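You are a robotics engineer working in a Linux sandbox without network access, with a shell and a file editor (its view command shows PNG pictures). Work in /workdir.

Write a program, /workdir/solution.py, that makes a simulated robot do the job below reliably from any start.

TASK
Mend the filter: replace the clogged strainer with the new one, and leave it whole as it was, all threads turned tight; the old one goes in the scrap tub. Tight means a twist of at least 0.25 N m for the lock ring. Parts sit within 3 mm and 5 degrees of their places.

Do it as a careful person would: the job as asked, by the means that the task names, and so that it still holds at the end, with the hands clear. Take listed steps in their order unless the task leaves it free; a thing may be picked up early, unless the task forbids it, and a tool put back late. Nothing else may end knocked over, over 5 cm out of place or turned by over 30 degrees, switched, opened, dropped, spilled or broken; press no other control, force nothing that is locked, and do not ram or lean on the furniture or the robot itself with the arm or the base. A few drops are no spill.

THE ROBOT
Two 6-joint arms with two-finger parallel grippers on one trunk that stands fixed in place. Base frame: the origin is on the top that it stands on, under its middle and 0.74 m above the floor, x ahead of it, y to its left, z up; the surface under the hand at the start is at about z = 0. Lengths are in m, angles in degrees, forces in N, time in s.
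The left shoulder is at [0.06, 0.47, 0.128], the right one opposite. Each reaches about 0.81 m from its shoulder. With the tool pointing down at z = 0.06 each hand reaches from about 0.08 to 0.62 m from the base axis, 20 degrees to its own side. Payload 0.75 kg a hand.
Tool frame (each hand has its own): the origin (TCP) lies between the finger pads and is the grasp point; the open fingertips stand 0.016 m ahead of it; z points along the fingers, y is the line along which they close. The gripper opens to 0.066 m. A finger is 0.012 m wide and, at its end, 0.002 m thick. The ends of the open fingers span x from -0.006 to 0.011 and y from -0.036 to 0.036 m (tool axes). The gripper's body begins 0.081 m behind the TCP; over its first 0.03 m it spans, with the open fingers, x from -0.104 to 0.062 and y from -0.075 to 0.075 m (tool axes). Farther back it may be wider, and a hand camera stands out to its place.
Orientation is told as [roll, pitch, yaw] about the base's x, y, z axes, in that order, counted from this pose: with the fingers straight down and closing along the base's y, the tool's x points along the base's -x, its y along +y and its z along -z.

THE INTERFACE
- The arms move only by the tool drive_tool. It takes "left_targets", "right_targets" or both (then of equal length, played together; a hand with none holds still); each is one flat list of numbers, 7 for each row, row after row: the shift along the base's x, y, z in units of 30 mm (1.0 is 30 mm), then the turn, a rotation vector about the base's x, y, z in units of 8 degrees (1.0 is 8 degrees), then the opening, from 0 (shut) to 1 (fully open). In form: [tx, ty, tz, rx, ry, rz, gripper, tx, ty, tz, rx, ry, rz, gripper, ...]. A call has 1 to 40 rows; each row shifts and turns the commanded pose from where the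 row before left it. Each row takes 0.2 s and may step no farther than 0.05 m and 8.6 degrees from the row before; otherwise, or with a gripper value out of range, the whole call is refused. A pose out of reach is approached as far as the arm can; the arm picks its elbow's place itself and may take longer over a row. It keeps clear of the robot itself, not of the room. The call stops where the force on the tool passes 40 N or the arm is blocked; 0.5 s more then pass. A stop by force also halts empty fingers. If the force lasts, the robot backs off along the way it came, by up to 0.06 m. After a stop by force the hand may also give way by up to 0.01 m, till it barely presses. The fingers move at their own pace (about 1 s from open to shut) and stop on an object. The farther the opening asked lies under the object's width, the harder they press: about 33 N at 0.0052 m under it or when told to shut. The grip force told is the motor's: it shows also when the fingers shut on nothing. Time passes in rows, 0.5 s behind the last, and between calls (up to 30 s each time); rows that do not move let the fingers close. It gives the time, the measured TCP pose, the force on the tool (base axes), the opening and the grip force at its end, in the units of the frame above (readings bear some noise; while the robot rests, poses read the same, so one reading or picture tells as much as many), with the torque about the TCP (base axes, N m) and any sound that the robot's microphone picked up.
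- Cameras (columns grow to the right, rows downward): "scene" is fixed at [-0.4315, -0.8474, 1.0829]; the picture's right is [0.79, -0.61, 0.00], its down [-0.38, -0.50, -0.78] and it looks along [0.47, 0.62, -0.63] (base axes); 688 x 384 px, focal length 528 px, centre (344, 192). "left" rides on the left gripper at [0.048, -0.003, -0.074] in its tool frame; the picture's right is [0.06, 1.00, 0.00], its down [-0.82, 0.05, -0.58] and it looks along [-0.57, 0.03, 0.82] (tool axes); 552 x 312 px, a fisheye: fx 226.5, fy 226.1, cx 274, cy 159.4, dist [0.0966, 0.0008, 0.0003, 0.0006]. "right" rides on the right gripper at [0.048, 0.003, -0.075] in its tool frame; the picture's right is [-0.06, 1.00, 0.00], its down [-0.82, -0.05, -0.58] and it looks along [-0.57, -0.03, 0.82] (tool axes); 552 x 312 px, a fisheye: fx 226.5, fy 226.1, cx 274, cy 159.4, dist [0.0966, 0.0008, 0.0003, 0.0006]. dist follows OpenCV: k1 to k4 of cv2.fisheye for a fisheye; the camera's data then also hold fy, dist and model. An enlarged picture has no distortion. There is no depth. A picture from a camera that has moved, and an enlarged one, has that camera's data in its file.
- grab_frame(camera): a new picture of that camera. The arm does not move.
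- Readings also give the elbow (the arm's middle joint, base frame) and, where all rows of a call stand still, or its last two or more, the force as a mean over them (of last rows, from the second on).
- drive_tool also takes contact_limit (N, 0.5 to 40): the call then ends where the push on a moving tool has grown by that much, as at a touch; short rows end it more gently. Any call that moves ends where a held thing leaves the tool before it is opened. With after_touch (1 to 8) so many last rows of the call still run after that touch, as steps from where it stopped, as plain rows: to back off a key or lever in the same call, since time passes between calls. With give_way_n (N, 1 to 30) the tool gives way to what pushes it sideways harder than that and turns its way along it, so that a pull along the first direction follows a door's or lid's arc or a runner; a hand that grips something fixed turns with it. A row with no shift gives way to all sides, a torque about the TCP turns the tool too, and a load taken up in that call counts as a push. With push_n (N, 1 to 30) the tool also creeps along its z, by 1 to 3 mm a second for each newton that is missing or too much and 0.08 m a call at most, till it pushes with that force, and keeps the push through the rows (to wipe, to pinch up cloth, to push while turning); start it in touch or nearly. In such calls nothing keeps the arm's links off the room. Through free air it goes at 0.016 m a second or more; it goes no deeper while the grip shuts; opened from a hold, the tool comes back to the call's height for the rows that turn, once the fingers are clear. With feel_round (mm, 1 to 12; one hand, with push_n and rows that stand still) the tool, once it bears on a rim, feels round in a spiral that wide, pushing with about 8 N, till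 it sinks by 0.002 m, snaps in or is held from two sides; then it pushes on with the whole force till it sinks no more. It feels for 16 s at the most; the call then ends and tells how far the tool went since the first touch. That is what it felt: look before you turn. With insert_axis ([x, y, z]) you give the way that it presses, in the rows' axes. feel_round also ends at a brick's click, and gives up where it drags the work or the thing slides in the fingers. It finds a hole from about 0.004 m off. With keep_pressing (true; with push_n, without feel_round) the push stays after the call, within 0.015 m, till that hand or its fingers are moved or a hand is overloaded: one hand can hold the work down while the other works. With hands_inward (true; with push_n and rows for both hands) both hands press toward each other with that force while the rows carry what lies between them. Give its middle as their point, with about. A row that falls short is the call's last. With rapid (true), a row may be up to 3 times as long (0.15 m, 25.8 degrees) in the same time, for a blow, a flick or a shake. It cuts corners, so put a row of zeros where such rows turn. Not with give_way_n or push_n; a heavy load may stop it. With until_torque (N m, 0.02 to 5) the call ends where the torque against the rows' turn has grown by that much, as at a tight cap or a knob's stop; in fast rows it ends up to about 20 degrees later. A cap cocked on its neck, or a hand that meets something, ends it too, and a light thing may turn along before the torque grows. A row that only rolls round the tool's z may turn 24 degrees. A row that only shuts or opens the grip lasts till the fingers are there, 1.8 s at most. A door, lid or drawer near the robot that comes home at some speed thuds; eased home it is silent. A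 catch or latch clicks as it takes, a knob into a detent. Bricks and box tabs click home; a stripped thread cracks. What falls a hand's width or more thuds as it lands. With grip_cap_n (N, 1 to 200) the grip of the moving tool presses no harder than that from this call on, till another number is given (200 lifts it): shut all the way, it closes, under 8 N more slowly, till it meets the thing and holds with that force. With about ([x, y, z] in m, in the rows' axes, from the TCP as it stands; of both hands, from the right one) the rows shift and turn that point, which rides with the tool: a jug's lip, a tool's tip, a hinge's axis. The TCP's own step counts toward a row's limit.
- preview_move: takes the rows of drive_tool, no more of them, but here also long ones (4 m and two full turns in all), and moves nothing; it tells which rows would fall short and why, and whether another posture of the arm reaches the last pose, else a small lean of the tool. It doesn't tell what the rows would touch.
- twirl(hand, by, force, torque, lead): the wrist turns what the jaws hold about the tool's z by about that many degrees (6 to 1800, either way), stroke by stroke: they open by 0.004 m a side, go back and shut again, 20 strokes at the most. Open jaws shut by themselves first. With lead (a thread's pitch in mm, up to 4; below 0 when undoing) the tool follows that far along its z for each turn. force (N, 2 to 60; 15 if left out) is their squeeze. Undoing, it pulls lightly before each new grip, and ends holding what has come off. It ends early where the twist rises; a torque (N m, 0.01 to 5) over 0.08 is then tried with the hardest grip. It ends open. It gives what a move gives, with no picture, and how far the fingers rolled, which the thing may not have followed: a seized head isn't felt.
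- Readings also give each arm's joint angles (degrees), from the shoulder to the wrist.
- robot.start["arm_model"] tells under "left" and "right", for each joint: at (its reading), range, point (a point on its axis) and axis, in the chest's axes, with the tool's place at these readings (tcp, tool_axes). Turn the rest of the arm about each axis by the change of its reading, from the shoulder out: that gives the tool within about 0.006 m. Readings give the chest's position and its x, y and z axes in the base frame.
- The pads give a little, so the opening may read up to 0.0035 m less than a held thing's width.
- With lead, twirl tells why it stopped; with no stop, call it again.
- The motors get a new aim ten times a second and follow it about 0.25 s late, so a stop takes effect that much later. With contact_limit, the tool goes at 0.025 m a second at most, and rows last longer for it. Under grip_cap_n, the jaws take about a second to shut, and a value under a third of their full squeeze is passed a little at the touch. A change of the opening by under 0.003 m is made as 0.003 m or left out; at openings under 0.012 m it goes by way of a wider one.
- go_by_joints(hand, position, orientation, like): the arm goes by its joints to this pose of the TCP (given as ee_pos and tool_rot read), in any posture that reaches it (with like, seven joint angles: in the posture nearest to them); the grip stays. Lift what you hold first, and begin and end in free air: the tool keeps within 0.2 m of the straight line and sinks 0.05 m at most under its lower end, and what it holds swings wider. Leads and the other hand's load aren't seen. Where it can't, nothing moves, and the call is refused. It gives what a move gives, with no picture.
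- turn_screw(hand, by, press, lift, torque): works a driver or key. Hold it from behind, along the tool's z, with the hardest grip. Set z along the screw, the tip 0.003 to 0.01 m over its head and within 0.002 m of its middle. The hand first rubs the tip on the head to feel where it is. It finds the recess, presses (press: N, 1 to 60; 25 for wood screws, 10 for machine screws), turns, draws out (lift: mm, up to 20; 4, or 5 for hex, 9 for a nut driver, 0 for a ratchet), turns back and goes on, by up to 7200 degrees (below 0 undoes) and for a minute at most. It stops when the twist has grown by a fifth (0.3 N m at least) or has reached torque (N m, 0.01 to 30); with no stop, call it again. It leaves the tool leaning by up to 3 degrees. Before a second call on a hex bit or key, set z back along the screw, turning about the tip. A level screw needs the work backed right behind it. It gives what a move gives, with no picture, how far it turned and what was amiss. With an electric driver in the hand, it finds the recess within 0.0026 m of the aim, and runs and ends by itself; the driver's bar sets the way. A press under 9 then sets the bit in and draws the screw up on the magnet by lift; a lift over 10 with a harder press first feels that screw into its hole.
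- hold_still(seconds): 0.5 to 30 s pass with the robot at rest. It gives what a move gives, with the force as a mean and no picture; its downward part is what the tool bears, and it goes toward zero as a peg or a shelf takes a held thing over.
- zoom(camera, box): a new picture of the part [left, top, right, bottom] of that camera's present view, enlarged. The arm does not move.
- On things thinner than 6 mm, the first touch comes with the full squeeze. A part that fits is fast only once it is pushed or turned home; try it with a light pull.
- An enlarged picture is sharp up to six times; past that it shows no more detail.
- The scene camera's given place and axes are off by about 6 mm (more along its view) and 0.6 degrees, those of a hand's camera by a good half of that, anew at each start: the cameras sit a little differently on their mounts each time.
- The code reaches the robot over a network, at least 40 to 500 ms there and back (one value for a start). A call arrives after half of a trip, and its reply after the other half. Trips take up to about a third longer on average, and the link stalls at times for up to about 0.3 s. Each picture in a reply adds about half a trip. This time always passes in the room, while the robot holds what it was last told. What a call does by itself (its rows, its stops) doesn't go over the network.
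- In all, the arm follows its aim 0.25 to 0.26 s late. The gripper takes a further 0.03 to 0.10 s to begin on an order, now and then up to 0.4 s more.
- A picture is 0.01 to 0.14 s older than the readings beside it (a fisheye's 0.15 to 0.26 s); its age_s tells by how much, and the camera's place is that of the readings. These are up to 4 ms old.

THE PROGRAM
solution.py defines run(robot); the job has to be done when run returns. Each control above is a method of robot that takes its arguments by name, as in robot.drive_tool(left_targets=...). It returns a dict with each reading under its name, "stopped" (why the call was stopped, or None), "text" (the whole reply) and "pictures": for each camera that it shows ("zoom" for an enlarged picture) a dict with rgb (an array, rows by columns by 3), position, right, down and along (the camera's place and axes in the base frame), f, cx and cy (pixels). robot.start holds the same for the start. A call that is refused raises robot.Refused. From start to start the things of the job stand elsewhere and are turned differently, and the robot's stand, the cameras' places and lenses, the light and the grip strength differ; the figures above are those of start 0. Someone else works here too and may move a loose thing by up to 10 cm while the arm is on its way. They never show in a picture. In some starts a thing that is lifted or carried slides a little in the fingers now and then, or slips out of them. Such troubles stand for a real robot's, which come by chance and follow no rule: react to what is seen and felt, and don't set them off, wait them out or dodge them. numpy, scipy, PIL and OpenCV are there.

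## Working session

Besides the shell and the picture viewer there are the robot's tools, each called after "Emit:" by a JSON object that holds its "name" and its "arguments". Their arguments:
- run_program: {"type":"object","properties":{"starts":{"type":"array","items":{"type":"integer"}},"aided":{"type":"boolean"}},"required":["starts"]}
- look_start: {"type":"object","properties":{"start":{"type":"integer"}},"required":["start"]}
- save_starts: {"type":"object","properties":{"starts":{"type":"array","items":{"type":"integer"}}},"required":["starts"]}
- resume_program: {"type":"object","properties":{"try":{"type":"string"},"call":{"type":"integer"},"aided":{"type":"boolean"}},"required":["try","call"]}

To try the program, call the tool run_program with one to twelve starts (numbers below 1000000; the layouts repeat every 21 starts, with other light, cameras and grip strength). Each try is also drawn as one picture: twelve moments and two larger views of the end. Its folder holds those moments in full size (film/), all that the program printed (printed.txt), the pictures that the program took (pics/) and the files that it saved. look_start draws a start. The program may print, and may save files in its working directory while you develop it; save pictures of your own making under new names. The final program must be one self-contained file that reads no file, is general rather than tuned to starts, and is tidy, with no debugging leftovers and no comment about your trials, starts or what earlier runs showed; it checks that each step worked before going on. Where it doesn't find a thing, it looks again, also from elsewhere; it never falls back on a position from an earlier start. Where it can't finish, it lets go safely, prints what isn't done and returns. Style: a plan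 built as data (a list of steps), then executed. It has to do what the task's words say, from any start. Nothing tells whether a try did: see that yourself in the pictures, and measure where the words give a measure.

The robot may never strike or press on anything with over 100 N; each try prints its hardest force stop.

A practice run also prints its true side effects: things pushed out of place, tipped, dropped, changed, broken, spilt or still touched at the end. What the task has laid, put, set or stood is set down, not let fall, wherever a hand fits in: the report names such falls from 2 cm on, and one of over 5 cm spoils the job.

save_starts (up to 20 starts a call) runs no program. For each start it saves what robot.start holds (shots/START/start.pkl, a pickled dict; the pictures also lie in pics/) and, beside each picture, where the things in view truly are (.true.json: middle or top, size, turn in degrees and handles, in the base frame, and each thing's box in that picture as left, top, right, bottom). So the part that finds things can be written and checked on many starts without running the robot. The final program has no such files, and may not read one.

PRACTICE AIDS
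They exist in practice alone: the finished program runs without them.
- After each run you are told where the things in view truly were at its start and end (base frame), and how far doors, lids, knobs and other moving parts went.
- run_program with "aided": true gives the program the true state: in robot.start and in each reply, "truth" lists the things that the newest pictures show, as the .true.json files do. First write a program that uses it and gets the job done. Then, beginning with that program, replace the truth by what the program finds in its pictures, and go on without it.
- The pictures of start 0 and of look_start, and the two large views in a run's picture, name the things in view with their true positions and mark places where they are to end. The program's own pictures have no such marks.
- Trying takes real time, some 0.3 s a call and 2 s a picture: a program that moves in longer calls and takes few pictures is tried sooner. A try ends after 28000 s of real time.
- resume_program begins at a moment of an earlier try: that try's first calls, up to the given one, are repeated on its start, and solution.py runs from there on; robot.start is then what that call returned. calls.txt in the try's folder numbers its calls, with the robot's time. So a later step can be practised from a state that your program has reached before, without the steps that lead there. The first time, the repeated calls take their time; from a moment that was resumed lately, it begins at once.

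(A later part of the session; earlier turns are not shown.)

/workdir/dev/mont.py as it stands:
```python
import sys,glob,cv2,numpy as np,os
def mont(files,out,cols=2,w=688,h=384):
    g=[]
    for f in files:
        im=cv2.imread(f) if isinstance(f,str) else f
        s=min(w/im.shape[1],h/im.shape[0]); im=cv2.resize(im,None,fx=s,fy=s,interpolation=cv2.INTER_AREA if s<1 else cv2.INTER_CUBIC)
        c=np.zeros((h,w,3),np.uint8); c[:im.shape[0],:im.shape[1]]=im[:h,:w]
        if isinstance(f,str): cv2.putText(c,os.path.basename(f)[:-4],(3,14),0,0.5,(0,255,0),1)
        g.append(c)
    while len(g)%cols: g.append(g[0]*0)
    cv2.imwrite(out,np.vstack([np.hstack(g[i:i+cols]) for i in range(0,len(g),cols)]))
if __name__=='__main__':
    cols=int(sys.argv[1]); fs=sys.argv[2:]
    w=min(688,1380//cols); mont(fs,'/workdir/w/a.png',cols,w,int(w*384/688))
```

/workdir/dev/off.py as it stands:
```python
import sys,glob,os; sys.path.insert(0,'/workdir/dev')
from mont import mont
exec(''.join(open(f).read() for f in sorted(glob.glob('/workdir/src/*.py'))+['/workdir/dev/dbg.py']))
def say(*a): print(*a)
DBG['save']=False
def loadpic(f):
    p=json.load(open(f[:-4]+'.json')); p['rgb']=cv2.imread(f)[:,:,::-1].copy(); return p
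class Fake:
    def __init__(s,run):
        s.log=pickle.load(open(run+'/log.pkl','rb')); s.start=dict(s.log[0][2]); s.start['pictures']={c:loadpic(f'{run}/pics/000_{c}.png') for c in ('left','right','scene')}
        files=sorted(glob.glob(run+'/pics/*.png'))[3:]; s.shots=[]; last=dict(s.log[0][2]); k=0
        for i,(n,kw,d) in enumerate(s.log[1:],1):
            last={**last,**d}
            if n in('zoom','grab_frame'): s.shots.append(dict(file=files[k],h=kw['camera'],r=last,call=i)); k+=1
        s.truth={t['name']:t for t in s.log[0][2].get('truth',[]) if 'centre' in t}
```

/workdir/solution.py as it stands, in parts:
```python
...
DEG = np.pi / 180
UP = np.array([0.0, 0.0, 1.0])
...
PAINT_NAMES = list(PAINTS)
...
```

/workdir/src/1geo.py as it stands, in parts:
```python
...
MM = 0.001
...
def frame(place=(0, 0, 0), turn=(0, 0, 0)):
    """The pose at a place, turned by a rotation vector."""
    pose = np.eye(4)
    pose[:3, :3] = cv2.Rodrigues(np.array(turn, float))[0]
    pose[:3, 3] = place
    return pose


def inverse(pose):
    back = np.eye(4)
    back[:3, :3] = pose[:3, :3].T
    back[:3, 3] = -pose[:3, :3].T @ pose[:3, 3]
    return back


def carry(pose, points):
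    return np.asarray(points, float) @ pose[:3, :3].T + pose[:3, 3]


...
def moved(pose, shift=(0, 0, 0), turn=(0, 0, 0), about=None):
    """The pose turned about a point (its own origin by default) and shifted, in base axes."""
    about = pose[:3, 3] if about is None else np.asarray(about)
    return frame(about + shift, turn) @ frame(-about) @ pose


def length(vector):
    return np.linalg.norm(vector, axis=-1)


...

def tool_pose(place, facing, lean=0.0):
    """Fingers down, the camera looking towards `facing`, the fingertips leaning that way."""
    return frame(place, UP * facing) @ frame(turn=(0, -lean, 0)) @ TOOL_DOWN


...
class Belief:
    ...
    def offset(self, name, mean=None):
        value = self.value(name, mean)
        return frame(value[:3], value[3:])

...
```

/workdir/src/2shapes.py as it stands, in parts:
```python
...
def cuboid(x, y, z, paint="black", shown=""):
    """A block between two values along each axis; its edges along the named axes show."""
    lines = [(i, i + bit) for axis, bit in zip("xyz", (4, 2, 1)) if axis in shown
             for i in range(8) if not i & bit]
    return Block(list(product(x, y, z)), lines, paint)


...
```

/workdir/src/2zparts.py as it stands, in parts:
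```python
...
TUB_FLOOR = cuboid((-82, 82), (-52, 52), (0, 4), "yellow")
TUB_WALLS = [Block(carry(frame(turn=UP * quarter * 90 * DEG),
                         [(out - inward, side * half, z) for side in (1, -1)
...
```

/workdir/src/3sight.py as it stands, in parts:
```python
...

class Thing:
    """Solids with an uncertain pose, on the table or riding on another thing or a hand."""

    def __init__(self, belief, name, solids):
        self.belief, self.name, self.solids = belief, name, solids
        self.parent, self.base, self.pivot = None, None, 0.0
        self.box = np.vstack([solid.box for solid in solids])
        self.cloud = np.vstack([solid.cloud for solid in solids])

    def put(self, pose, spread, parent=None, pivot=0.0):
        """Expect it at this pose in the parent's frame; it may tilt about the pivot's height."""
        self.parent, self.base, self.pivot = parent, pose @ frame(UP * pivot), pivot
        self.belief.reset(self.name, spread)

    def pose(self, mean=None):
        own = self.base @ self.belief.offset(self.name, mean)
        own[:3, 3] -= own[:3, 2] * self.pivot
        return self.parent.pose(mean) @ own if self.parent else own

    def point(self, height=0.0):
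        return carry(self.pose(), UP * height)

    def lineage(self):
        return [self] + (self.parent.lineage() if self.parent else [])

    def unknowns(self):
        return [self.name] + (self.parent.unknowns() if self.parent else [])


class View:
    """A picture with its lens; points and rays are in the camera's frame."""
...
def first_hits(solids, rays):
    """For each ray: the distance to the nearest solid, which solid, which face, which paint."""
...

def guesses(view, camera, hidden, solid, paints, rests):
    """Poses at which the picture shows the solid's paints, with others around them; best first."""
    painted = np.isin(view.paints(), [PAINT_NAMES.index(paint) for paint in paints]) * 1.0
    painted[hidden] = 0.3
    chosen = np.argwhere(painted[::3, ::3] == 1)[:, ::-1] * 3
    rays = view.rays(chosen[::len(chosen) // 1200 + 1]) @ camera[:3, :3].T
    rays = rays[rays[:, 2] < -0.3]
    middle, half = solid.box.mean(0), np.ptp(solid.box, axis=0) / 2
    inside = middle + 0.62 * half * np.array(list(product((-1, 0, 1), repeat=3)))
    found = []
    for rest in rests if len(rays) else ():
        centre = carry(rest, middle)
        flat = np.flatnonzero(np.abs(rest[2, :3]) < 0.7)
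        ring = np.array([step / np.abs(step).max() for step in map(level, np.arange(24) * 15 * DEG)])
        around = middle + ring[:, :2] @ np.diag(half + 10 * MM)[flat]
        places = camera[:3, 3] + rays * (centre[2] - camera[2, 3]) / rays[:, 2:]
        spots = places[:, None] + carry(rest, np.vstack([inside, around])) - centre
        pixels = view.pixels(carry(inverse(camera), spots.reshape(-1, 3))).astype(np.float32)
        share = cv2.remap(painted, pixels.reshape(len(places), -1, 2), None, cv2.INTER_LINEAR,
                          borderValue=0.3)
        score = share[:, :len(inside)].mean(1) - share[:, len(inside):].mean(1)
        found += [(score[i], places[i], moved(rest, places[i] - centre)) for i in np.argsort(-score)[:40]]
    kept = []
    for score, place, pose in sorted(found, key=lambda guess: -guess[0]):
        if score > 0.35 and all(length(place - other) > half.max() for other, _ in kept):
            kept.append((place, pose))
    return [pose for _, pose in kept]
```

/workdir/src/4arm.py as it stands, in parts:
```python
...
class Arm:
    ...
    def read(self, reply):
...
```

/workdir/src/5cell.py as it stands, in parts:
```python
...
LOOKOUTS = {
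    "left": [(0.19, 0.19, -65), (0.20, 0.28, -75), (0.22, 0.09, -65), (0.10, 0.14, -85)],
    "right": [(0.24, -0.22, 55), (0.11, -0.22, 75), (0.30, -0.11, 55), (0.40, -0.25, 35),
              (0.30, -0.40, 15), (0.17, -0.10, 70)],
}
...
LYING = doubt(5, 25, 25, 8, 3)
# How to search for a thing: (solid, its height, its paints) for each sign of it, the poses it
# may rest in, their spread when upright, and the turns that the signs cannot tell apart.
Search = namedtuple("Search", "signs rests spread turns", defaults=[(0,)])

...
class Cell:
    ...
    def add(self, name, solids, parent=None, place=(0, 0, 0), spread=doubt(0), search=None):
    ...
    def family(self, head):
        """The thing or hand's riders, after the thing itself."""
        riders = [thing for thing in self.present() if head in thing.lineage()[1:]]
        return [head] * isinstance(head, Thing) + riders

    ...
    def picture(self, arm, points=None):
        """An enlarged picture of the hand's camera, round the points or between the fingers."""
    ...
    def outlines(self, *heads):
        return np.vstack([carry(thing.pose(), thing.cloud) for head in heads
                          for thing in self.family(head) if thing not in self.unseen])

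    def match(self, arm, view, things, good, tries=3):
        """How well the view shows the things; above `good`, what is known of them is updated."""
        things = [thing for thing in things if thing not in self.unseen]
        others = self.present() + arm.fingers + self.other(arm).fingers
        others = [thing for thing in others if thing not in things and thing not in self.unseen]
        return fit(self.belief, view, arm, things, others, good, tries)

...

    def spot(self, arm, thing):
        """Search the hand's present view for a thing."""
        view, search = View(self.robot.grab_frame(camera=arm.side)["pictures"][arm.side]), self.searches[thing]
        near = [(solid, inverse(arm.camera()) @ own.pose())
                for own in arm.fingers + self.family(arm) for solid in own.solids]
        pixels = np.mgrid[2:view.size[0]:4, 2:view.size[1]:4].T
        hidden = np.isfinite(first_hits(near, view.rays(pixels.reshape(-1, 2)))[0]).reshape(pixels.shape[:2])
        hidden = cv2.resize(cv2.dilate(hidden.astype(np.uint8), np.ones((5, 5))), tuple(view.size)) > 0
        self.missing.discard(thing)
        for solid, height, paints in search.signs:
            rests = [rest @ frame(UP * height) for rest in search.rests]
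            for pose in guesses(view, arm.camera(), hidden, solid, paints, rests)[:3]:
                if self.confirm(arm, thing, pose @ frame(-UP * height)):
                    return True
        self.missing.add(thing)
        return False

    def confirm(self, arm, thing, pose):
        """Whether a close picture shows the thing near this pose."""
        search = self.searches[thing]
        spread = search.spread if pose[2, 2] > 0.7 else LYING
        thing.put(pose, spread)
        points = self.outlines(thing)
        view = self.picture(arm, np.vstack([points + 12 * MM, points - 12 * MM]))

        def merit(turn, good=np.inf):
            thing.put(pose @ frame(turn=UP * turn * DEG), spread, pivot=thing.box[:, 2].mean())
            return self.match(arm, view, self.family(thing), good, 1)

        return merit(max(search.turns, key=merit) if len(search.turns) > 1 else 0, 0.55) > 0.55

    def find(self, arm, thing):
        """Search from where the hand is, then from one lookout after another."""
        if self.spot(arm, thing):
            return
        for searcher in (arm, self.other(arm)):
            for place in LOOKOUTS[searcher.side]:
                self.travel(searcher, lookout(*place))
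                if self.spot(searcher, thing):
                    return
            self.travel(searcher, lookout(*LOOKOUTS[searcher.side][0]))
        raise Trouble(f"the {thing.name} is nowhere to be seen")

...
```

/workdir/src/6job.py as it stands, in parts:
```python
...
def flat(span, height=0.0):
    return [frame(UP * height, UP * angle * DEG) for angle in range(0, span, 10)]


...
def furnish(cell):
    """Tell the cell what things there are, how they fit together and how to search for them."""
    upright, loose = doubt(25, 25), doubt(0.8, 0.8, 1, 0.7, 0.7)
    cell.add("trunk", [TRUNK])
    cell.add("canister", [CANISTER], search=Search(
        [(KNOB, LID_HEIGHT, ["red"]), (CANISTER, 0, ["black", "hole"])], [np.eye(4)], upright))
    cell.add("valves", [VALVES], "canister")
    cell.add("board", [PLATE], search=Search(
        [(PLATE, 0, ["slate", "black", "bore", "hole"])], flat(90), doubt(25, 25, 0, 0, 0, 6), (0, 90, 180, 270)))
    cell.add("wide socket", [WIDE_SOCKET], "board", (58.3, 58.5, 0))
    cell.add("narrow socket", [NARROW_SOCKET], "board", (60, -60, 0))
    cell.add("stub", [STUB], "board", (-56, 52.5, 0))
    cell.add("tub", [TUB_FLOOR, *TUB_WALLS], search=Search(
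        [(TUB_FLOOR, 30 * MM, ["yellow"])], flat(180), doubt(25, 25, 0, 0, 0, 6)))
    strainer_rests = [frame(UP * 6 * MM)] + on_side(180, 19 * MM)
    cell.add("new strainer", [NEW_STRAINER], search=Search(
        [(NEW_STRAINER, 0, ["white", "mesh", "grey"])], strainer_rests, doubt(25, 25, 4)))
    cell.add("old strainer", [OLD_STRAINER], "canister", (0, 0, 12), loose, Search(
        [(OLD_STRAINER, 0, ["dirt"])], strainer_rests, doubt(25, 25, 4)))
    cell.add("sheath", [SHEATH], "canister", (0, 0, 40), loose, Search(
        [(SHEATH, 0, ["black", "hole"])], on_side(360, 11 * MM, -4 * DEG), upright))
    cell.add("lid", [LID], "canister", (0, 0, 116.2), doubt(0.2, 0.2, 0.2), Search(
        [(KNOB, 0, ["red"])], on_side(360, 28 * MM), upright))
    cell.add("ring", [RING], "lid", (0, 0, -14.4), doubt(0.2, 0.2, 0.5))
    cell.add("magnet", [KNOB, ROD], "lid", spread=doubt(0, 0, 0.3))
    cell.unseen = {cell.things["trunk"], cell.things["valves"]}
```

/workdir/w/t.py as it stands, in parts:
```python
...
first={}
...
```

View /workdir/w/b.png

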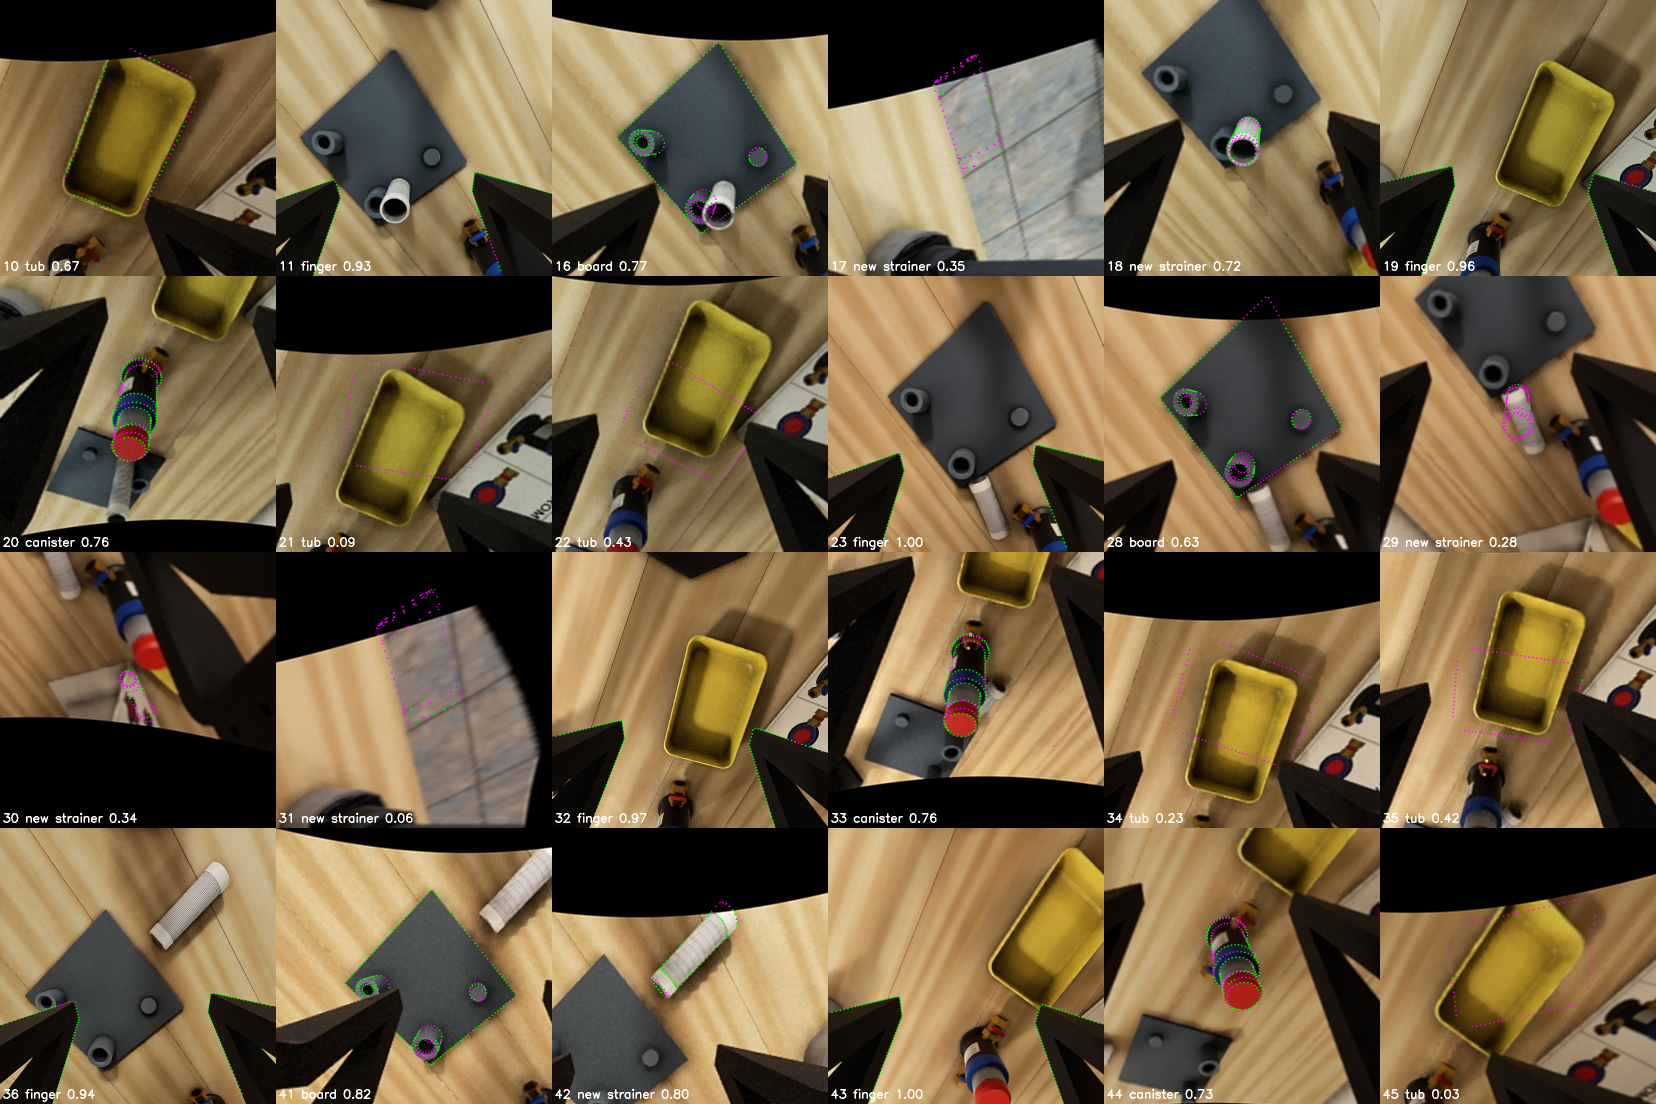

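```bash
cd /workdir && python3 - <<'E'
s=open('src/3sight.py').read()
s=s.replace("inside = middle + 0.62 * half * np.array(list(product((-1, 0, 1), repeat=3)))","inside = middle + half * list(product((-0.65, 0, 0.65), (-0.65, 0, 0.65), (-0.85, -0.3, 0.3, 0.85)))")
s=s.replace('''        score = share[:, :len(inside)].mean(1) - share[:, len(inside):].mean(1)
''','''        score = (share[:, :len(inside)].mean(1) - share[:, len(inside):].mean(1)) * (places[:, 0] > -0.1)
''')
s=s.replace('''        if score > 0.35 and all(length(place - other) > half.max() for other, _ in kept):''','''        if score > 0.35 and all(length(place - other) > half.max() or upright(pose) != upright(rival)
                                for other, rival in kept):''')
open('src/3sight.py','w').write(s)
s=open('src/1geo.py').read()
s=s.replace('''def tool_pose(''','''def upright(pose):
    return abs(pose[2, 2]) > 0.7


def tool_pose(''')
open('src/1geo.py','w').write(s)
s=open('src/5cell.py').read()
s=s.replace("pose[2, 2] > 0.7","upright(pose)").replace("rests)[:3]","rests)[:4]")
open('src/5cell.py','w').write(s)
s=open('src/2zparts.py').read()
s=s.replace('TUB_WALLS =','TUB_MOUTH = cuboid((-90, 90), (-60, 60), (46, 50), "yellow")\nTUB_WALLS =')
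open('src/2zparts.py','w').write(s)
s=open('src/6job.py').read()
s=s.replace('(TUB_FLOOR, 30 * MM, ["yellow"])','(TUB_MOUTH, 0, ["yellow"])')
open('src/6job.py','w').write(s)
E
python3 w/t4.py 1 2 3 9 10 12 14 16 18 23 36 64 | grep -v "fit.*trial" | grep -v "^  fit.*[0-9]  \[" 
```

```text
1 board True err [  2.  -2. -23.] yaw -6 -96.0 up 1.0 0 2.1s
1 new strainer True err [ 2. -4.  1.] yaw -2 85.0 up 0.0 90 0.3s
1 canister True err [-6. -4.  0.] yaw 0 -108.0 up 1.0 0 0.5s
1 tub True err [ 3. -0. -5.] yaw 98 -81.0 up 1.0 0 0.3s
2 board True err [ -8.  -2. -23.] yaw -21 -112.0 up 1.0 0 2.2s
2 new strainer True err [-6. -2. -2.] yaw 0 66.0 up 1.0 0 0.4s
2 canister True err [-2. -2.  0.] yaw 0 -81.0 up 1.0 0 0.5s
  fit20 c0 L tub 0.13 FAIL [0. 0. 0.] [0. 0.] 0.1s
2 tub False err [ 2. -3. -5.] yaw 70 -94.0 up 1.0 0 0.3s
3 board True err [  3.   3. -23.] yaw 23 -66.0 up 1.0 0 2.3s
  fit27 c0 R new strainer 0.32 FAIL [0. 0. 0.] [0. 0.] 0.1s
  fit28 c0 R new strainer 0.19 FAIL [0. 0. 0.] [0. 0.] 0.2s
  fit29 c0 R new strainer 0.12 FAIL [0. 0. 0.] [0. 0.] 0.1s
  fit30 c0 R new strainer 0.07 FAIL [0. 0. 0.] [0. 0.] 0.2s
3 new strainer False err [ 556. -228.  -50.] yaw 60 -157.0 up 0.0 0 1.0s
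3 canister True err [0. 1. 0.] yaw 0 -93.0 up 1.0 0 0.5s
  fit33 c0 L tub 0.51 FAIL [0. 0. 0.] [0. 0.] 0.1s
3 tub False err [11.  1. -5.] yaw 100 -82.0 up 1.0 0 0.3s
9 board True err [  9.  -3. -23.] yaw -21 -114.0 up 1.0 0 2.2s
9 new strainer True err [ 6. -1. -0.] yaw 0 -13.0 up 1.0 0 0.3s
9 canister True err [ -2. -10.   0.] yaw 0 -94.0 up 1.0 0 0.8s
9 tub True err [10. -8. -5.] yaw 92 -85.0 up 1.0 0 0.3s
  fit49 c0 R board 0.17 FAIL [0. 0. 0.] [0. 0.] 0.3s
  fit54 c0 R board 0.54 FAIL [0. 0. 0.] [0. 0.] 0.4s
10 board False err [ -2.  -3. -23.] yaw -10 -99.0 up 1.0 0 4.1s
  fit55 c0 R new strainer 0.23 FAIL [0. 0. 0.] [0. 0.] 0.2s
  fit56 c0 R new strainer 0.38 FAIL [0. 0. 0.] [0. 0.] 0.2s
  fit57 c0 R new strainer 0.12 FAIL [0. 0. 0.] [0. 0.] 0.2s
  fit58 c0 R new strainer 0.05 FAIL [0. 0. 0.] [0. 0.] 0.1s
10 new strainer False err [483. 171. -50.] yaw 100 -154.0 up 0.0 0 0.9s
10 canister True err [9. 3. 0.] yaw 0 -109.0 up 1.0 0 0.8s
  fit61 c0 L tub 0.17 FAIL [0. 0. 0.] [0. 0.] 0.1s
10 tub False err [ 8.  3. -5.] yaw 80 -88.0 up 1.0 0 0.3s
12 board True err [ -6.   0. -23.] yaw -1 -92.0 up 1.0 0 2.2s
12 new strainer True err [-6. -3.  2.] yaw 179 -93.0 up -0.0 90 0.3s
12 canister True err [-1. -1.  0.] yaw 0 -86.0 up 1.0 0 0.5s
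  fit71 c0 L tub 0.38 FAIL [0. 0. 0.] [0. 0.] 0.1s
12 tub False err [ 17. -25.  -5.] yaw 90 -85.0 up 1.0 0 0.3s
14 board True err [ -1.  -4. -23.] yaw -8 -92.0 up 1.0 0 2.1s
  fit78 c0 R new strainer 0.08 FAIL [0. 0. 0.] [0. 0.] 0.2s
  fit79 c0 R new strainer 0.15 FAIL [0. 0. 0.] [0. 0.] 0.1s
  fit80 c0 R new strainer 0.20 FAIL [0. 0. 0.] [0. 0.] 0.2s
  fit81 c0 R new strainer 0.08 FAIL [0. 0. 0.] [0. 0.] 0.2s
14 new strainer False err [ 547. -487.  -50.] yaw 120 -165.0 up 0.0 0 0.9s
14 canister True err [-0. -7.  0.] yaw 0 -76.0 up 1.0 0 0.5s
  fit84 c0 L tub 0.42 FAIL [0. 0. 0.] [0. 0.] 0.1s
14 tub False err [ 22. -24.  -5.] yaw 110 -72.0 up 1.0 0 0.3s
16 board True err [ -1.   1. -23.] yaw -1 -89.0 up 1.0 0 2.1s
16 new strainer True err [-0.  1. -0.] yaw 0 -40.0 up 1.0 0 0.2s
16 canister True err [6. 4. 0.] yaw 0 -92.0 up 1.0 0 0.4s
16 tub True err [17.  8. -5.] yaw 95 -83.0 up 1.0 0 0.3s
18 board True err [  4.  -7. -23.] yaw -3 -89.0 up 1.0 0 2.3s
18 new strainer True err [ 15. -13.   3.] yaw 72 167.0 up 0.0 90 0.2s
18 canister True err [-2. -2.  0.] yaw 0 -73.0 up 1.0 0 0.4s
18 tub True err [-7.  1. -5.] yaw 102 -79.0 up 1.0 0 0.3s
  fit110 c0 R board 0.29 FAIL [0. 0. 0.] [0. 0.] 0.4s
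  fit115 c0 R board 0.21 FAIL [0. 0. 0.] [0. 0.] 0.3s
23 board True err [-16. -22. -23.] yaw 158 -112.0 up 1.0 0 6.0s
23 new strainer True err [-11. -17.  -1.] yaw 0 66.0 up 1.0 0 0.4s
23 canister True err [-3. -1.  0.] yaw 0 -81.0 up 1.0 0 0.5s
  fit124 c0 L tub 0.17 FAIL [0. 0. 0.] [0. 0.] 0.1s
23 tub False err [ 1.  3. -5.] yaw 70 -94.0 up 1.0 0 0.3s
36 board True err [  7.  -9. -23.] yaw 2 -84.0 up 1.0 0 2.1s
36 new strainer True err [5. 2. 1.] yaw 8 99.0 up 0.0 90 0.3s
36 canister True err [10.  5.  0.] yaw 0 -91.0 up 1.0 0 0.5s
  fit134 c0 L tub 0.08 FAIL [0. 0. 0.] [0. 0.] 0.1s
36 tub False err [ 6.  5. -5.] yaw 70 -96.0 up 1.0 0 0.3s
64 board True err [  5.  -3. -23.] yaw -6 -96.0 up 1.0 0 2.1s
64 new strainer True err [ 5. -4.  2.] yaw -2 85.0 up 0.0 90 0.3s
64 canister True err [-5. -5.  0.] yaw 0 -108.0 up 1.0 0 0.5s
64 tub True err [ 4. -0. -5.] yaw 97 -81.0 up 1.0 0 0.3s
```

```bash
cd /workdir && python3 w/t4.py 3 10 23 >/dev/null; python3 - <<'E'
import sys,glob; sys.path.insert(0,'dev')
from mont import mont
import cv2,numpy as np
mont([sorted(glob.glob(f'runs/018_start{s}/pics/*right.png'))[1] for s in (3,10,14)],'w/c.png',3,552,312)
cv2.imwrite('w/b.png',np.vstack([cv2.imread('w/b.png'),cv2.imread('w/c.png')]))
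E
```

```text
(no output)
```

View /workdir/w/b.png

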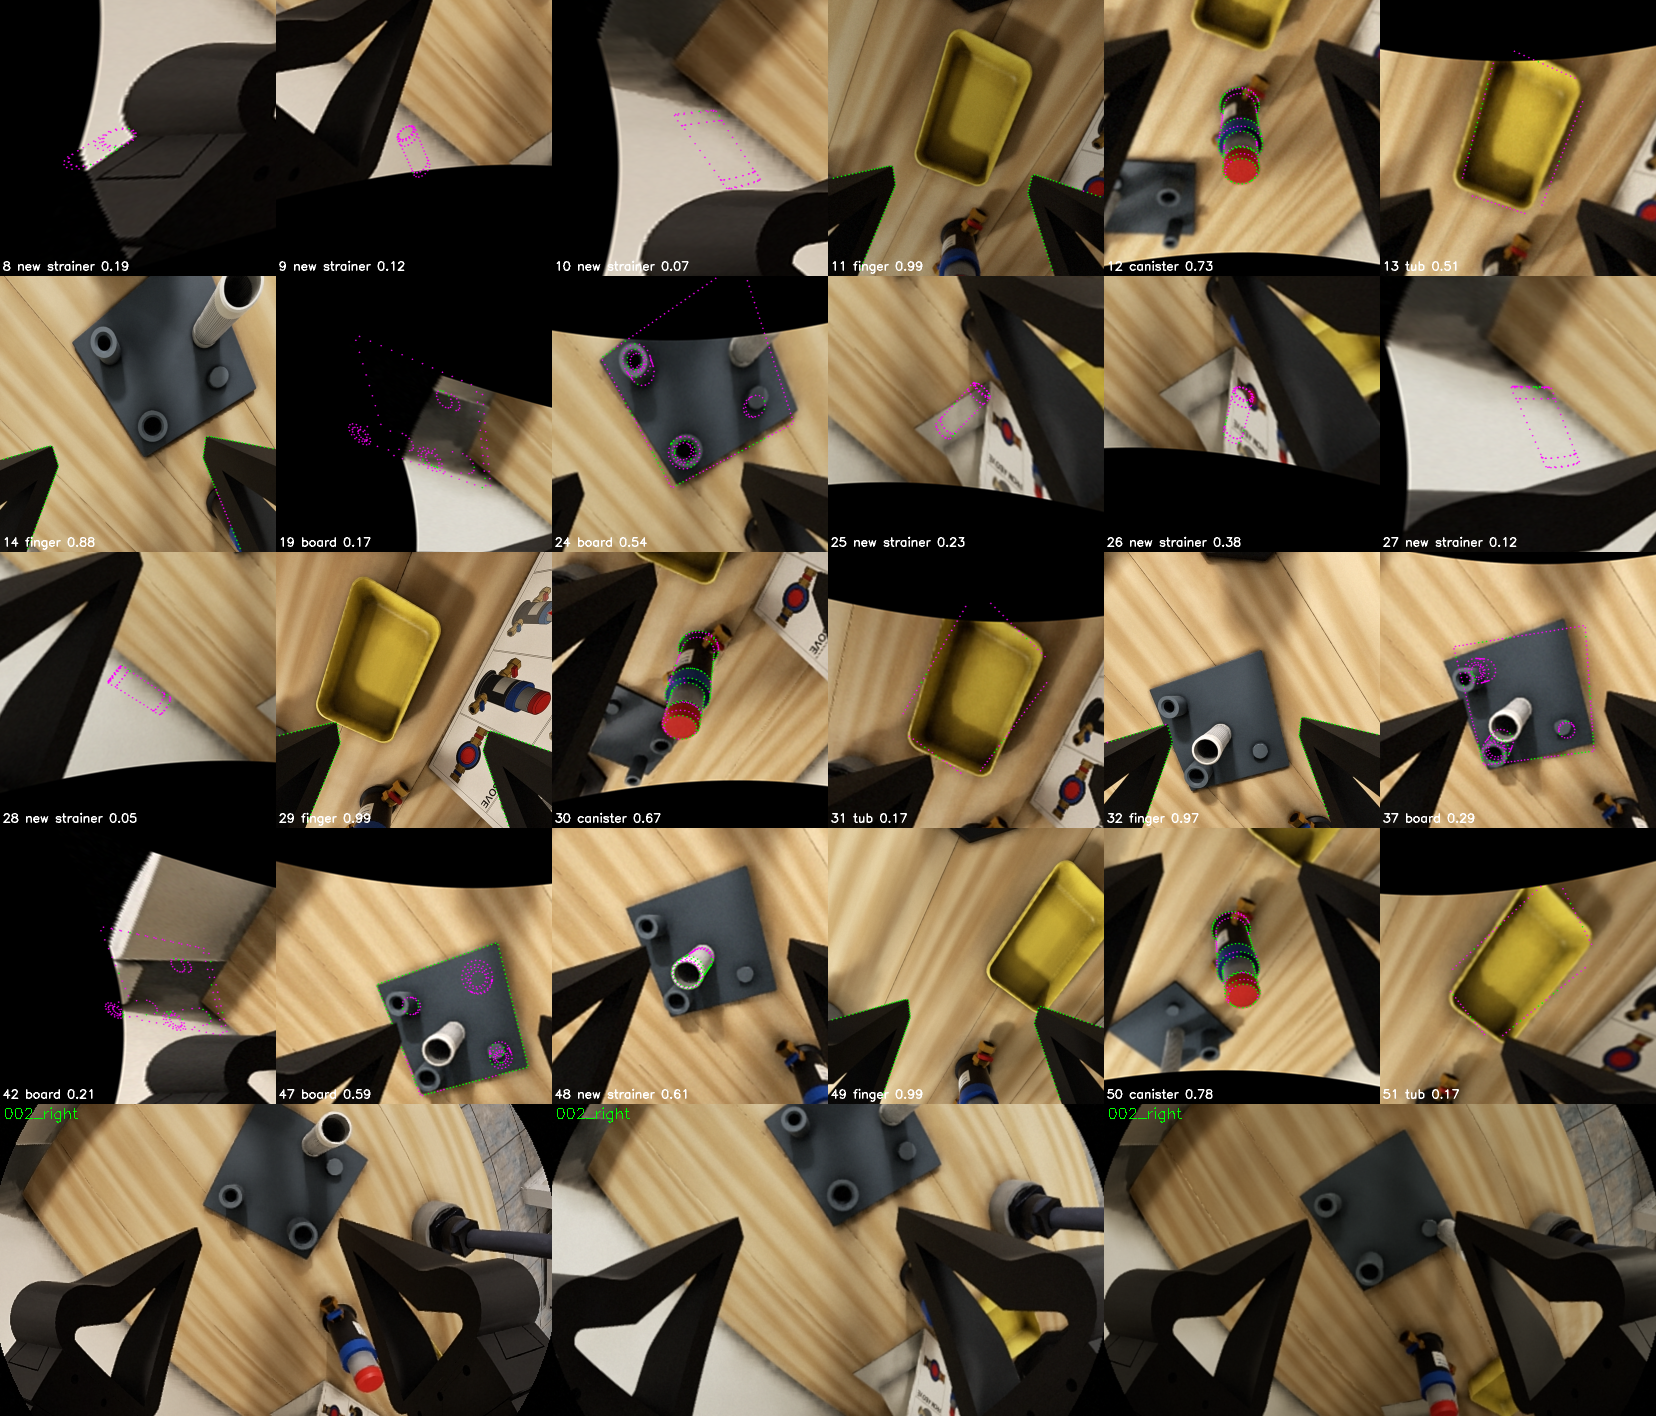

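```bash
cd /workdir && python3 - <<'E'
s=open('src/3sight.py').read()
a=s.index('def guesses')
s=s[:a]+'''def painted_share(view, near, paints):
    """For each pixel, how much it counts as having one of the paints; what is near hides it."""
    pixels = np.mgrid[2:view.size[0]:4, 2:view.size[1]:4].T
    rays = view.rays(pixels.reshape(-1, 2))
    hidden = (np.isfinite(first_hits(near, rays)[0]) | (rays[:, 2] < 0.55)).reshape(pixels.shape[:2])
    hidden = cv2.resize(cv2.dilate(hidden.astype(np.uint8), np.ones((3, 3))), tuple(view.size)) > 0
    painted = np.isin(view.paints(), [PAINT_NAMES.index(paint) for paint in paints]) & ~hidden
    _, patches, sizes, _ = cv2.connectedComponentsWithStats((~painted).astype(np.uint8), connectivity=4)
    painted |= sizes[patches, cv2.CC_STAT_AREA] < 2500
    return cv2.GaussianBlur(np.where(hidden, UNSURE, painted), (0, 0), 1.5)


def guesses(view, camera, painted, solid, rests):
    """Poses at which the solid fills a painted patch, with other paints around it; best first."""
    chosen = np.argwhere(painted[::2, ::2] > 0.6)[:, ::-1] * 2
    rays = view.rays(chosen) @ camera[:3, :3].T
    floor = camera[:3, 3] - rays * camera[2, 3] / np.minimum(rays[:, 2:], -1e-3)
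    rays = rays[((floor[:, :2] > WORK_AREA[0]) & (floor[:, :2] < WORK_AREA[1])).all(1)]
    rays = rays[::len(rays) // 1500 + 1]
    middle, half = solid.box.mean(0), np.ptp(solid.box, axis=0) / 2
    inside = middle + half * list(product(*[np.linspace(-0.92, 0.92, 5) if size > 40 * MM
                                            else (-0.6, 0, 0.6) for size in half]))
    square = np.array([step[:2] / np.abs(step).max() for step in map(level, np.arange(24) * 15 * DEG)])
    found = []
    for rest in rests if len(rays) else ():
        centre = carry(rest, middle)
        around = middle + square @ np.diag(half + 7 * MM)[np.abs(rest[2, :3]) < 0.7]
        places = camera[:3, 3] + rays * (centre[2] - camera[2, 3]) / rays[:, 2:]
        spots = places[:, None] + carry(rest, np.vstack([inside, around])) - centre
        pixels = view.pixels(carry(inverse(camera), spots.reshape(-1, 3))).astype(np.float32)
        share = cv2.remap(painted, pixels.reshape(len(places), -1, 2), None, cv2.INTER_LINEAR,
                          borderValue=UNSURE)
        score = share[:, :len(inside)].mean(1) - share[:, len(inside):].mean(1)
        found += [(score[i], places[i], moved(rest, places[i] - centre)) for i in np.argsort(-score)[:60]]
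    kept = []
    for score, place, pose in sorted(found, key=lambda guess: -guess[0]):
        if score > 0.3 and all(length(place - other) > half.max() or upright(pose) != upright(rival)
                               for other, rival in kept):
            kept.append((place, pose))
    return [pose for _, pose in kept]
'''
s=s.replace('''class Thing:''','''WORK_AREA = np.array([(-0.1, -0.56), (0.58, 0.5)])
UNSURE = 0.4


class Thing:''')
open('src/3sight.py','w').write(s)
s=open('src/5cell.py').read()
a=s.index('    def spot('); b=s.index('    def find(')
s=s[:a]+'''    def spot(self, arm, thing):
        """Search the hand's present view for a thing."""
        view = View(self.robot.grab_frame(camera=arm.side)["pictures"][arm.side])
        camera, search = arm.camera(), self.searches[thing]
        near = [(solid, inverse(camera) @ own.pose())
                for own in arm.fingers + self.family(arm) for solid in own.solids]
        self.missing.discard(thing)
        for solid, height, paints in search.signs:
            rests = [rest @ frame(UP * height) for rest in search.rests]
            for pose in guesses(view, camera, painted_share(view, near, paints), solid, rests)[:4]:
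                if self.confirm(arm, thing, pose @ frame(-UP * height)):
                    return True
        self.missing.add(thing)
        return False

    def confirm(self, arm, thing, pose):
        """Whether a close picture shows the thing near this pose; its riders tell how it is turned."""
        search, riders = self.searches[thing], self.family(thing)[1:]
        thing.put(pose, search.spread if upright(pose) else LYING, pivot=thing.box[:, 2].mean())
        points = self.outlines(thing)
        view = self.picture(arm, np.vstack([points + 12 * MM, points - 12 * MM]))
        if search.turns > 1:
            if self.match(arm, view, [thing], 0.6) < 0.6:
                return False
            merits = []
            for _ in range(search.turns):
                merits.append(self.match(arm, view, riders, np.inf, 0))
                thing.spin(2 * np.pi / search.turns)
            thing.spin(2 * np.pi / search.turns * np.argmax(merits))
            if max(merits) < sorted(merits)[-2] + 0.08:
                return False
        return self.match(arm, view, [thing] + riders, 0.55) > 0.55

'''+s[b:]
s=s.replace('''and the turns that the signs cannot tell apart.
Search = namedtuple("Search", "signs rests spread turns", defaults=[(0,)])''','''and in how many turns it looks alike.
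Search = namedtuple("Search", "signs rests spread turns", defaults=[1])''')
s=s.replace('''"right": [(0.24, -0.22, 55), (0.11, -0.22, 75), (0.30, -0.11, 55), (0.40, -0.25, 35),
              (0.30, -0.40, 15), (0.17, -0.10, 70)],''','''"right": [(0.25, -0.25, 55), (0.14, -0.27, 70), (0.30, -0.11, 55), (0.10, -0.15, 80),
              (0.42, -0.25, 35), (0.32, -0.40, 15)],''').replace('[(0.19, 0.19, -65), (0.20, 0.28, -75), (0.22, 0.09, -65), (0.10, 0.14, -85)]','[(0.20, 0.21, -65), (0.15, 0.28, -70), (0.22, 0.09, -65), (0.10, 0.14, -85)]')
open('src/5cell.py','w').write(s)
s=open('src/3sight.py').read()
s=s.replace('''        self.parent, self.base, self.pivot = parent, pose @ frame(UP * pivot), pivot
''','''        self.parent, self.base = parent, pose @ frame(UP * pivot)
        self.tail = frame(-UP * pivot)
''').replace("self.parent, self.base, self.pivot = None, None, 0.0","self.parent, self.base, self.tail = None, np.eye(4), np.eye(4)")
s=s.replace('''        own = self.base @ self.belief.offset(self.name, mean)
        own[:3, 3] -= own[:3, 2] * self.pivot
''','''        own = self.base @ self.belief.offset(self.name, mean) @ self.tail
''').replace('''    def pose(self, mean=None):
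        own''','''    def spin(self, angle):
        self.tail = self.tail @ frame(turn=UP * angle)

    def pose(self, mean=None):
        own''')
open('src/3sight.py','w').write(s)
s=open('src/6job.py').read()
s=s.replace("(0, 90, 180, 270)","4").replace("range(0, span, 10)]","range(0, span, 6)]")
open('src/6job.py','w').write(s)
E
python3 w/t4.py 1 2 3 9 10 12 14 16 18 23 36 64 | awk '/trial/{printf "%s ",$6; next} /^  fit/{printf "%s:%s ", substr($4,1,3),($4=="new"?$6:$5); next} {print "=>",$0}'
```

```text
fin:0.94 boa:0.87 0.10 0.03 0.12 0.38 boa:0.74 => 1 board True err [  5.  -0. -23.] yaw -5 -96.0 up 1.0 0 0.8s
new:0.82 => 1 new strainer True err [ 4. -3.  0.] yaw -5 85.0 up -0.0 90 0.3s
fin:0.99 can:0.72 => 1 canister True err [-6. -4.  0.] yaw 0 -108.0 up 1.0 0 0.5s
tub:0.71 => 1 tub True err [ 3. -1. -5.] yaw 97 -81.0 up 1.0 0 0.5s
fin:0.98 boa:0.92 0.08 0.05 0.12 0.53 boa:0.80 => 2 board True err [ -1.  -5. -23.] yaw -22 -112.0 up 1.0 0 0.9s
new:0.64 => 2 new strainer True err [-0. -5. -1.] yaw 0 66.0 up 1.0 0 0.5s
fin:1.00 can:0.79 => 2 canister True err [-2. -2.  0.] yaw 0 -81.0 up 1.0 0 0.5s
tub:0.62 => 2 tub True err [ 6.  1. -5.] yaw 84 -94.0 up 1.0 0 0.6s
fin:0.99 boa:0.87 0.49 0.19 0.04 0.12 boa:0.74 => 3 board True err [  2.   3. -23.] yaw 23 -66.0 up 1.0 0 0.8s
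new:0.87 => 3 new strainer True err [-1.  4. -0.] yaw 0 -157.0 up 1.0 0 0.3s
fin:0.99 can:0.72 => 3 canister True err [ 1.  0. -0.] yaw 0 -93.0 up 1.0 0 0.5s
tub:0.51 => 3 tub False err [-0.  2. -5.] yaw 96 -82.0 up 1.0 0 0.7s
fin:0.98 boa:0.94 0.12 0.05 0.09 0.54 boa:0.82 => 9 board True err [  7.  -2. -23.] yaw -20 -114.0 up 1.0 0 0.8s
new:0.89 => 9 new strainer True err [ 4. -1.  0.] yaw 0 -13.0 up 1.0 0 0.3s
fin:0.94 can:0.76 => 9 canister True err [ -1. -10.   0.] yaw 0 -94.0 up 1.0 0 0.8s
tub:0.64 => 9 tub True err [ 9. -7. -5.] yaw 92 -85.0 up 1.0 0 0.7s
fin:0.88 boa:0.58 => 10 board False err [ -8.  -4. -23.] yaw 84 -99.0 up 1.0 0 0.6s
new:0.22 new:0.40 new:0.29 new:0.51 => 10 new strainer False err [263. 610. -50.] yaw 138 -154.0 up 0.0 0 1.5s
fin:0.99 can:0.67 => 10 canister True err [9. 4. 0.] yaw 0 -109.0 up 1.0 0 1.2s
tub:0.58 => 10 tub True err [ 7.  5. -5.] yaw 93 -88.0 up 1.0 0 0.7s
fin:0.95 boa:0.95 0.46 0.14 0.03 0.08 boa:0.78 => 12 board True err [ -6.   0. -23.] yaw -1 -92.0 up 1.0 0 0.8s
new:0.65 => 12 new strainer True err [-6. -1.  2.] yaw 176 -93.0 up 0.0 90 0.6s
fin:0.98 can:0.81 => 12 canister True err [-1. -1.  0.] yaw 0 -86.0 up 1.0 0 0.5s
tub:0.39 => 12 tub False err [13.  3. -5.] yaw 90 -85.0 up 1.0 0 0.7s
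fin:0.99 boa:0.93 0.12 0.09 0.12 0.40 boa:0.75 => 14 board True err [ -1.  -5. -23.] yaw -7 -92.0 up 1.0 0 0.9s
=> 14 new strainer False err [-172.  122.   -9.] yaw 0 -165.0 up 1.0 0 0.1s
fin:0.92 can:0.76 => 14 canister True err [-1. -7.  0.] yaw 0 -76.0 up 1.0 0 0.5s
tub:0.43 => 14 tub False err [18.  0. -5.] yaw 108 -72.0 up 1.0 0 0.6s
fin:0.93 boa:0.91 0.52 0.11 0.09 0.06 boa:0.78 => 16 board True err [ -0.   2. -23.] yaw -1 -89.0 up 1.0 0 0.8s
new:0.75 => 16 new strainer True err [ 0.  2. -0.] yaw 0 -40.0 up 1.0 0 0.2s
fin:0.96 can:0.77 => 16 canister True err [6. 6. 0.] yaw 0 -92.0 up 1.0 0 0.5s
tub:0.77 => 16 tub True err [17.  8. -5.] yaw 95 -83.0 up 1.0 0 0.5s
fin:1.00 boa:0.68 0.18 0.12 0.11 0.08 boa:0.21 => 18 board False err [178. 497. -23.] yaw 72 -89.0 up 1.0 0 1.2s
new:0.75 => 18 new strainer True err [-16.  -9.   1.] yaw -107 167.0 up -0.0 90 0.3s
fin:0.97 can:0.72 => 18 canister True err [-0. -4.  0.] yaw 0 -73.0 up 1.0 0 0.4s
tub:0.84 => 18 tub True err [-6. -1. -5.] yaw 103 -79.0 up 1.0 0 0.5s
fin:0.97 boa:0.93 0.11 0.07 0.12 0.55 boa:0.83 => 23 board True err [  0.  -5. -23.] yaw -22 -112.0 up 1.0 0 0.9s
new:0.89 => 23 new strainer True err [ 2. -5. -1.] yaw 0 66.0 up 1.0 0 0.3s
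fin:0.99 can:0.79 => 23 canister True err [-2.  0.  0.] yaw 0 -81.0 up 1.0 0 0.5s
tub:0.52 => 23 tub False err [-0. -0. -5.] yaw 84 -94.0 up 1.0 0 0.6s
fin:0.94 boa:0.95 0.60 0.12 0.08 0.09 boa:0.83 => 36 board True err [  8.  -9. -23.] yaw 2 -84.0 up 1.0 0 0.8s
new:0.80 => 36 new strainer True err [6. 3. 1.] yaw 6 99.0 up 0.0 90 0.4s
fin:1.00 can:0.74 => 36 canister True err [10.  5.  0.] yaw 0 -91.0 up 1.0 0 0.5s
tub:0.37 => 36 tub False err [ 4.  5. -5.] yaw 84 -96.0 up 1.0 0 0.6s
fin:0.94 boa:0.82 0.05 0.02 0.05 0.38 boa:0.71 => 64 board True err [  4.  -0. -23.] yaw -5 -96.0 up 1.0 0 0.8s
new:0.85 => 64 new strainer True err [ 5. -3.  2.] yaw -5 85.0 up -0.0 90 0.3s
fin:0.98 can:0.74 => 64 canister True err [-6. -4.  0.] yaw 0 -108.0 up 1.0 0 0.5s
tub:0.79 => 64 tub True err [ 4. -1. -5.] yaw 97 -81.0 up 1.0 0 0.5s
```

```bash
cd /workdir && python3 - <<'E'
s=open('src/5cell.py').read()
s=s.replace('''                if self.confirm(arm, thing, pose @ frame(-UP * height)):
                    return True
''','''                before = self.belief.mean.copy(), self.belief.cov.copy()
                if self.confirm(arm, thing, pose @ frame(-UP * height)):
                    return True
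                self.belief.mean, self.belief.cov = before
''')
open('src/5cell.py','w').write(s)
E
cat > w/t5.py <<'E'
exec(open('w/t4.py').read().split('for s in map')[0])
_p=painted_share
def painted_share(v,n,p):
    r=_p(v,n,p); DBG['ims'].append(np.dstack([(r*255).astype(np.uint8)]*3)); return r
exec('for s in map'+open('w/t4.py').read().split('for s in map')[1])
E
python3 w/t5.py 18 10 > /dev/null
```

```text
(no output)
```

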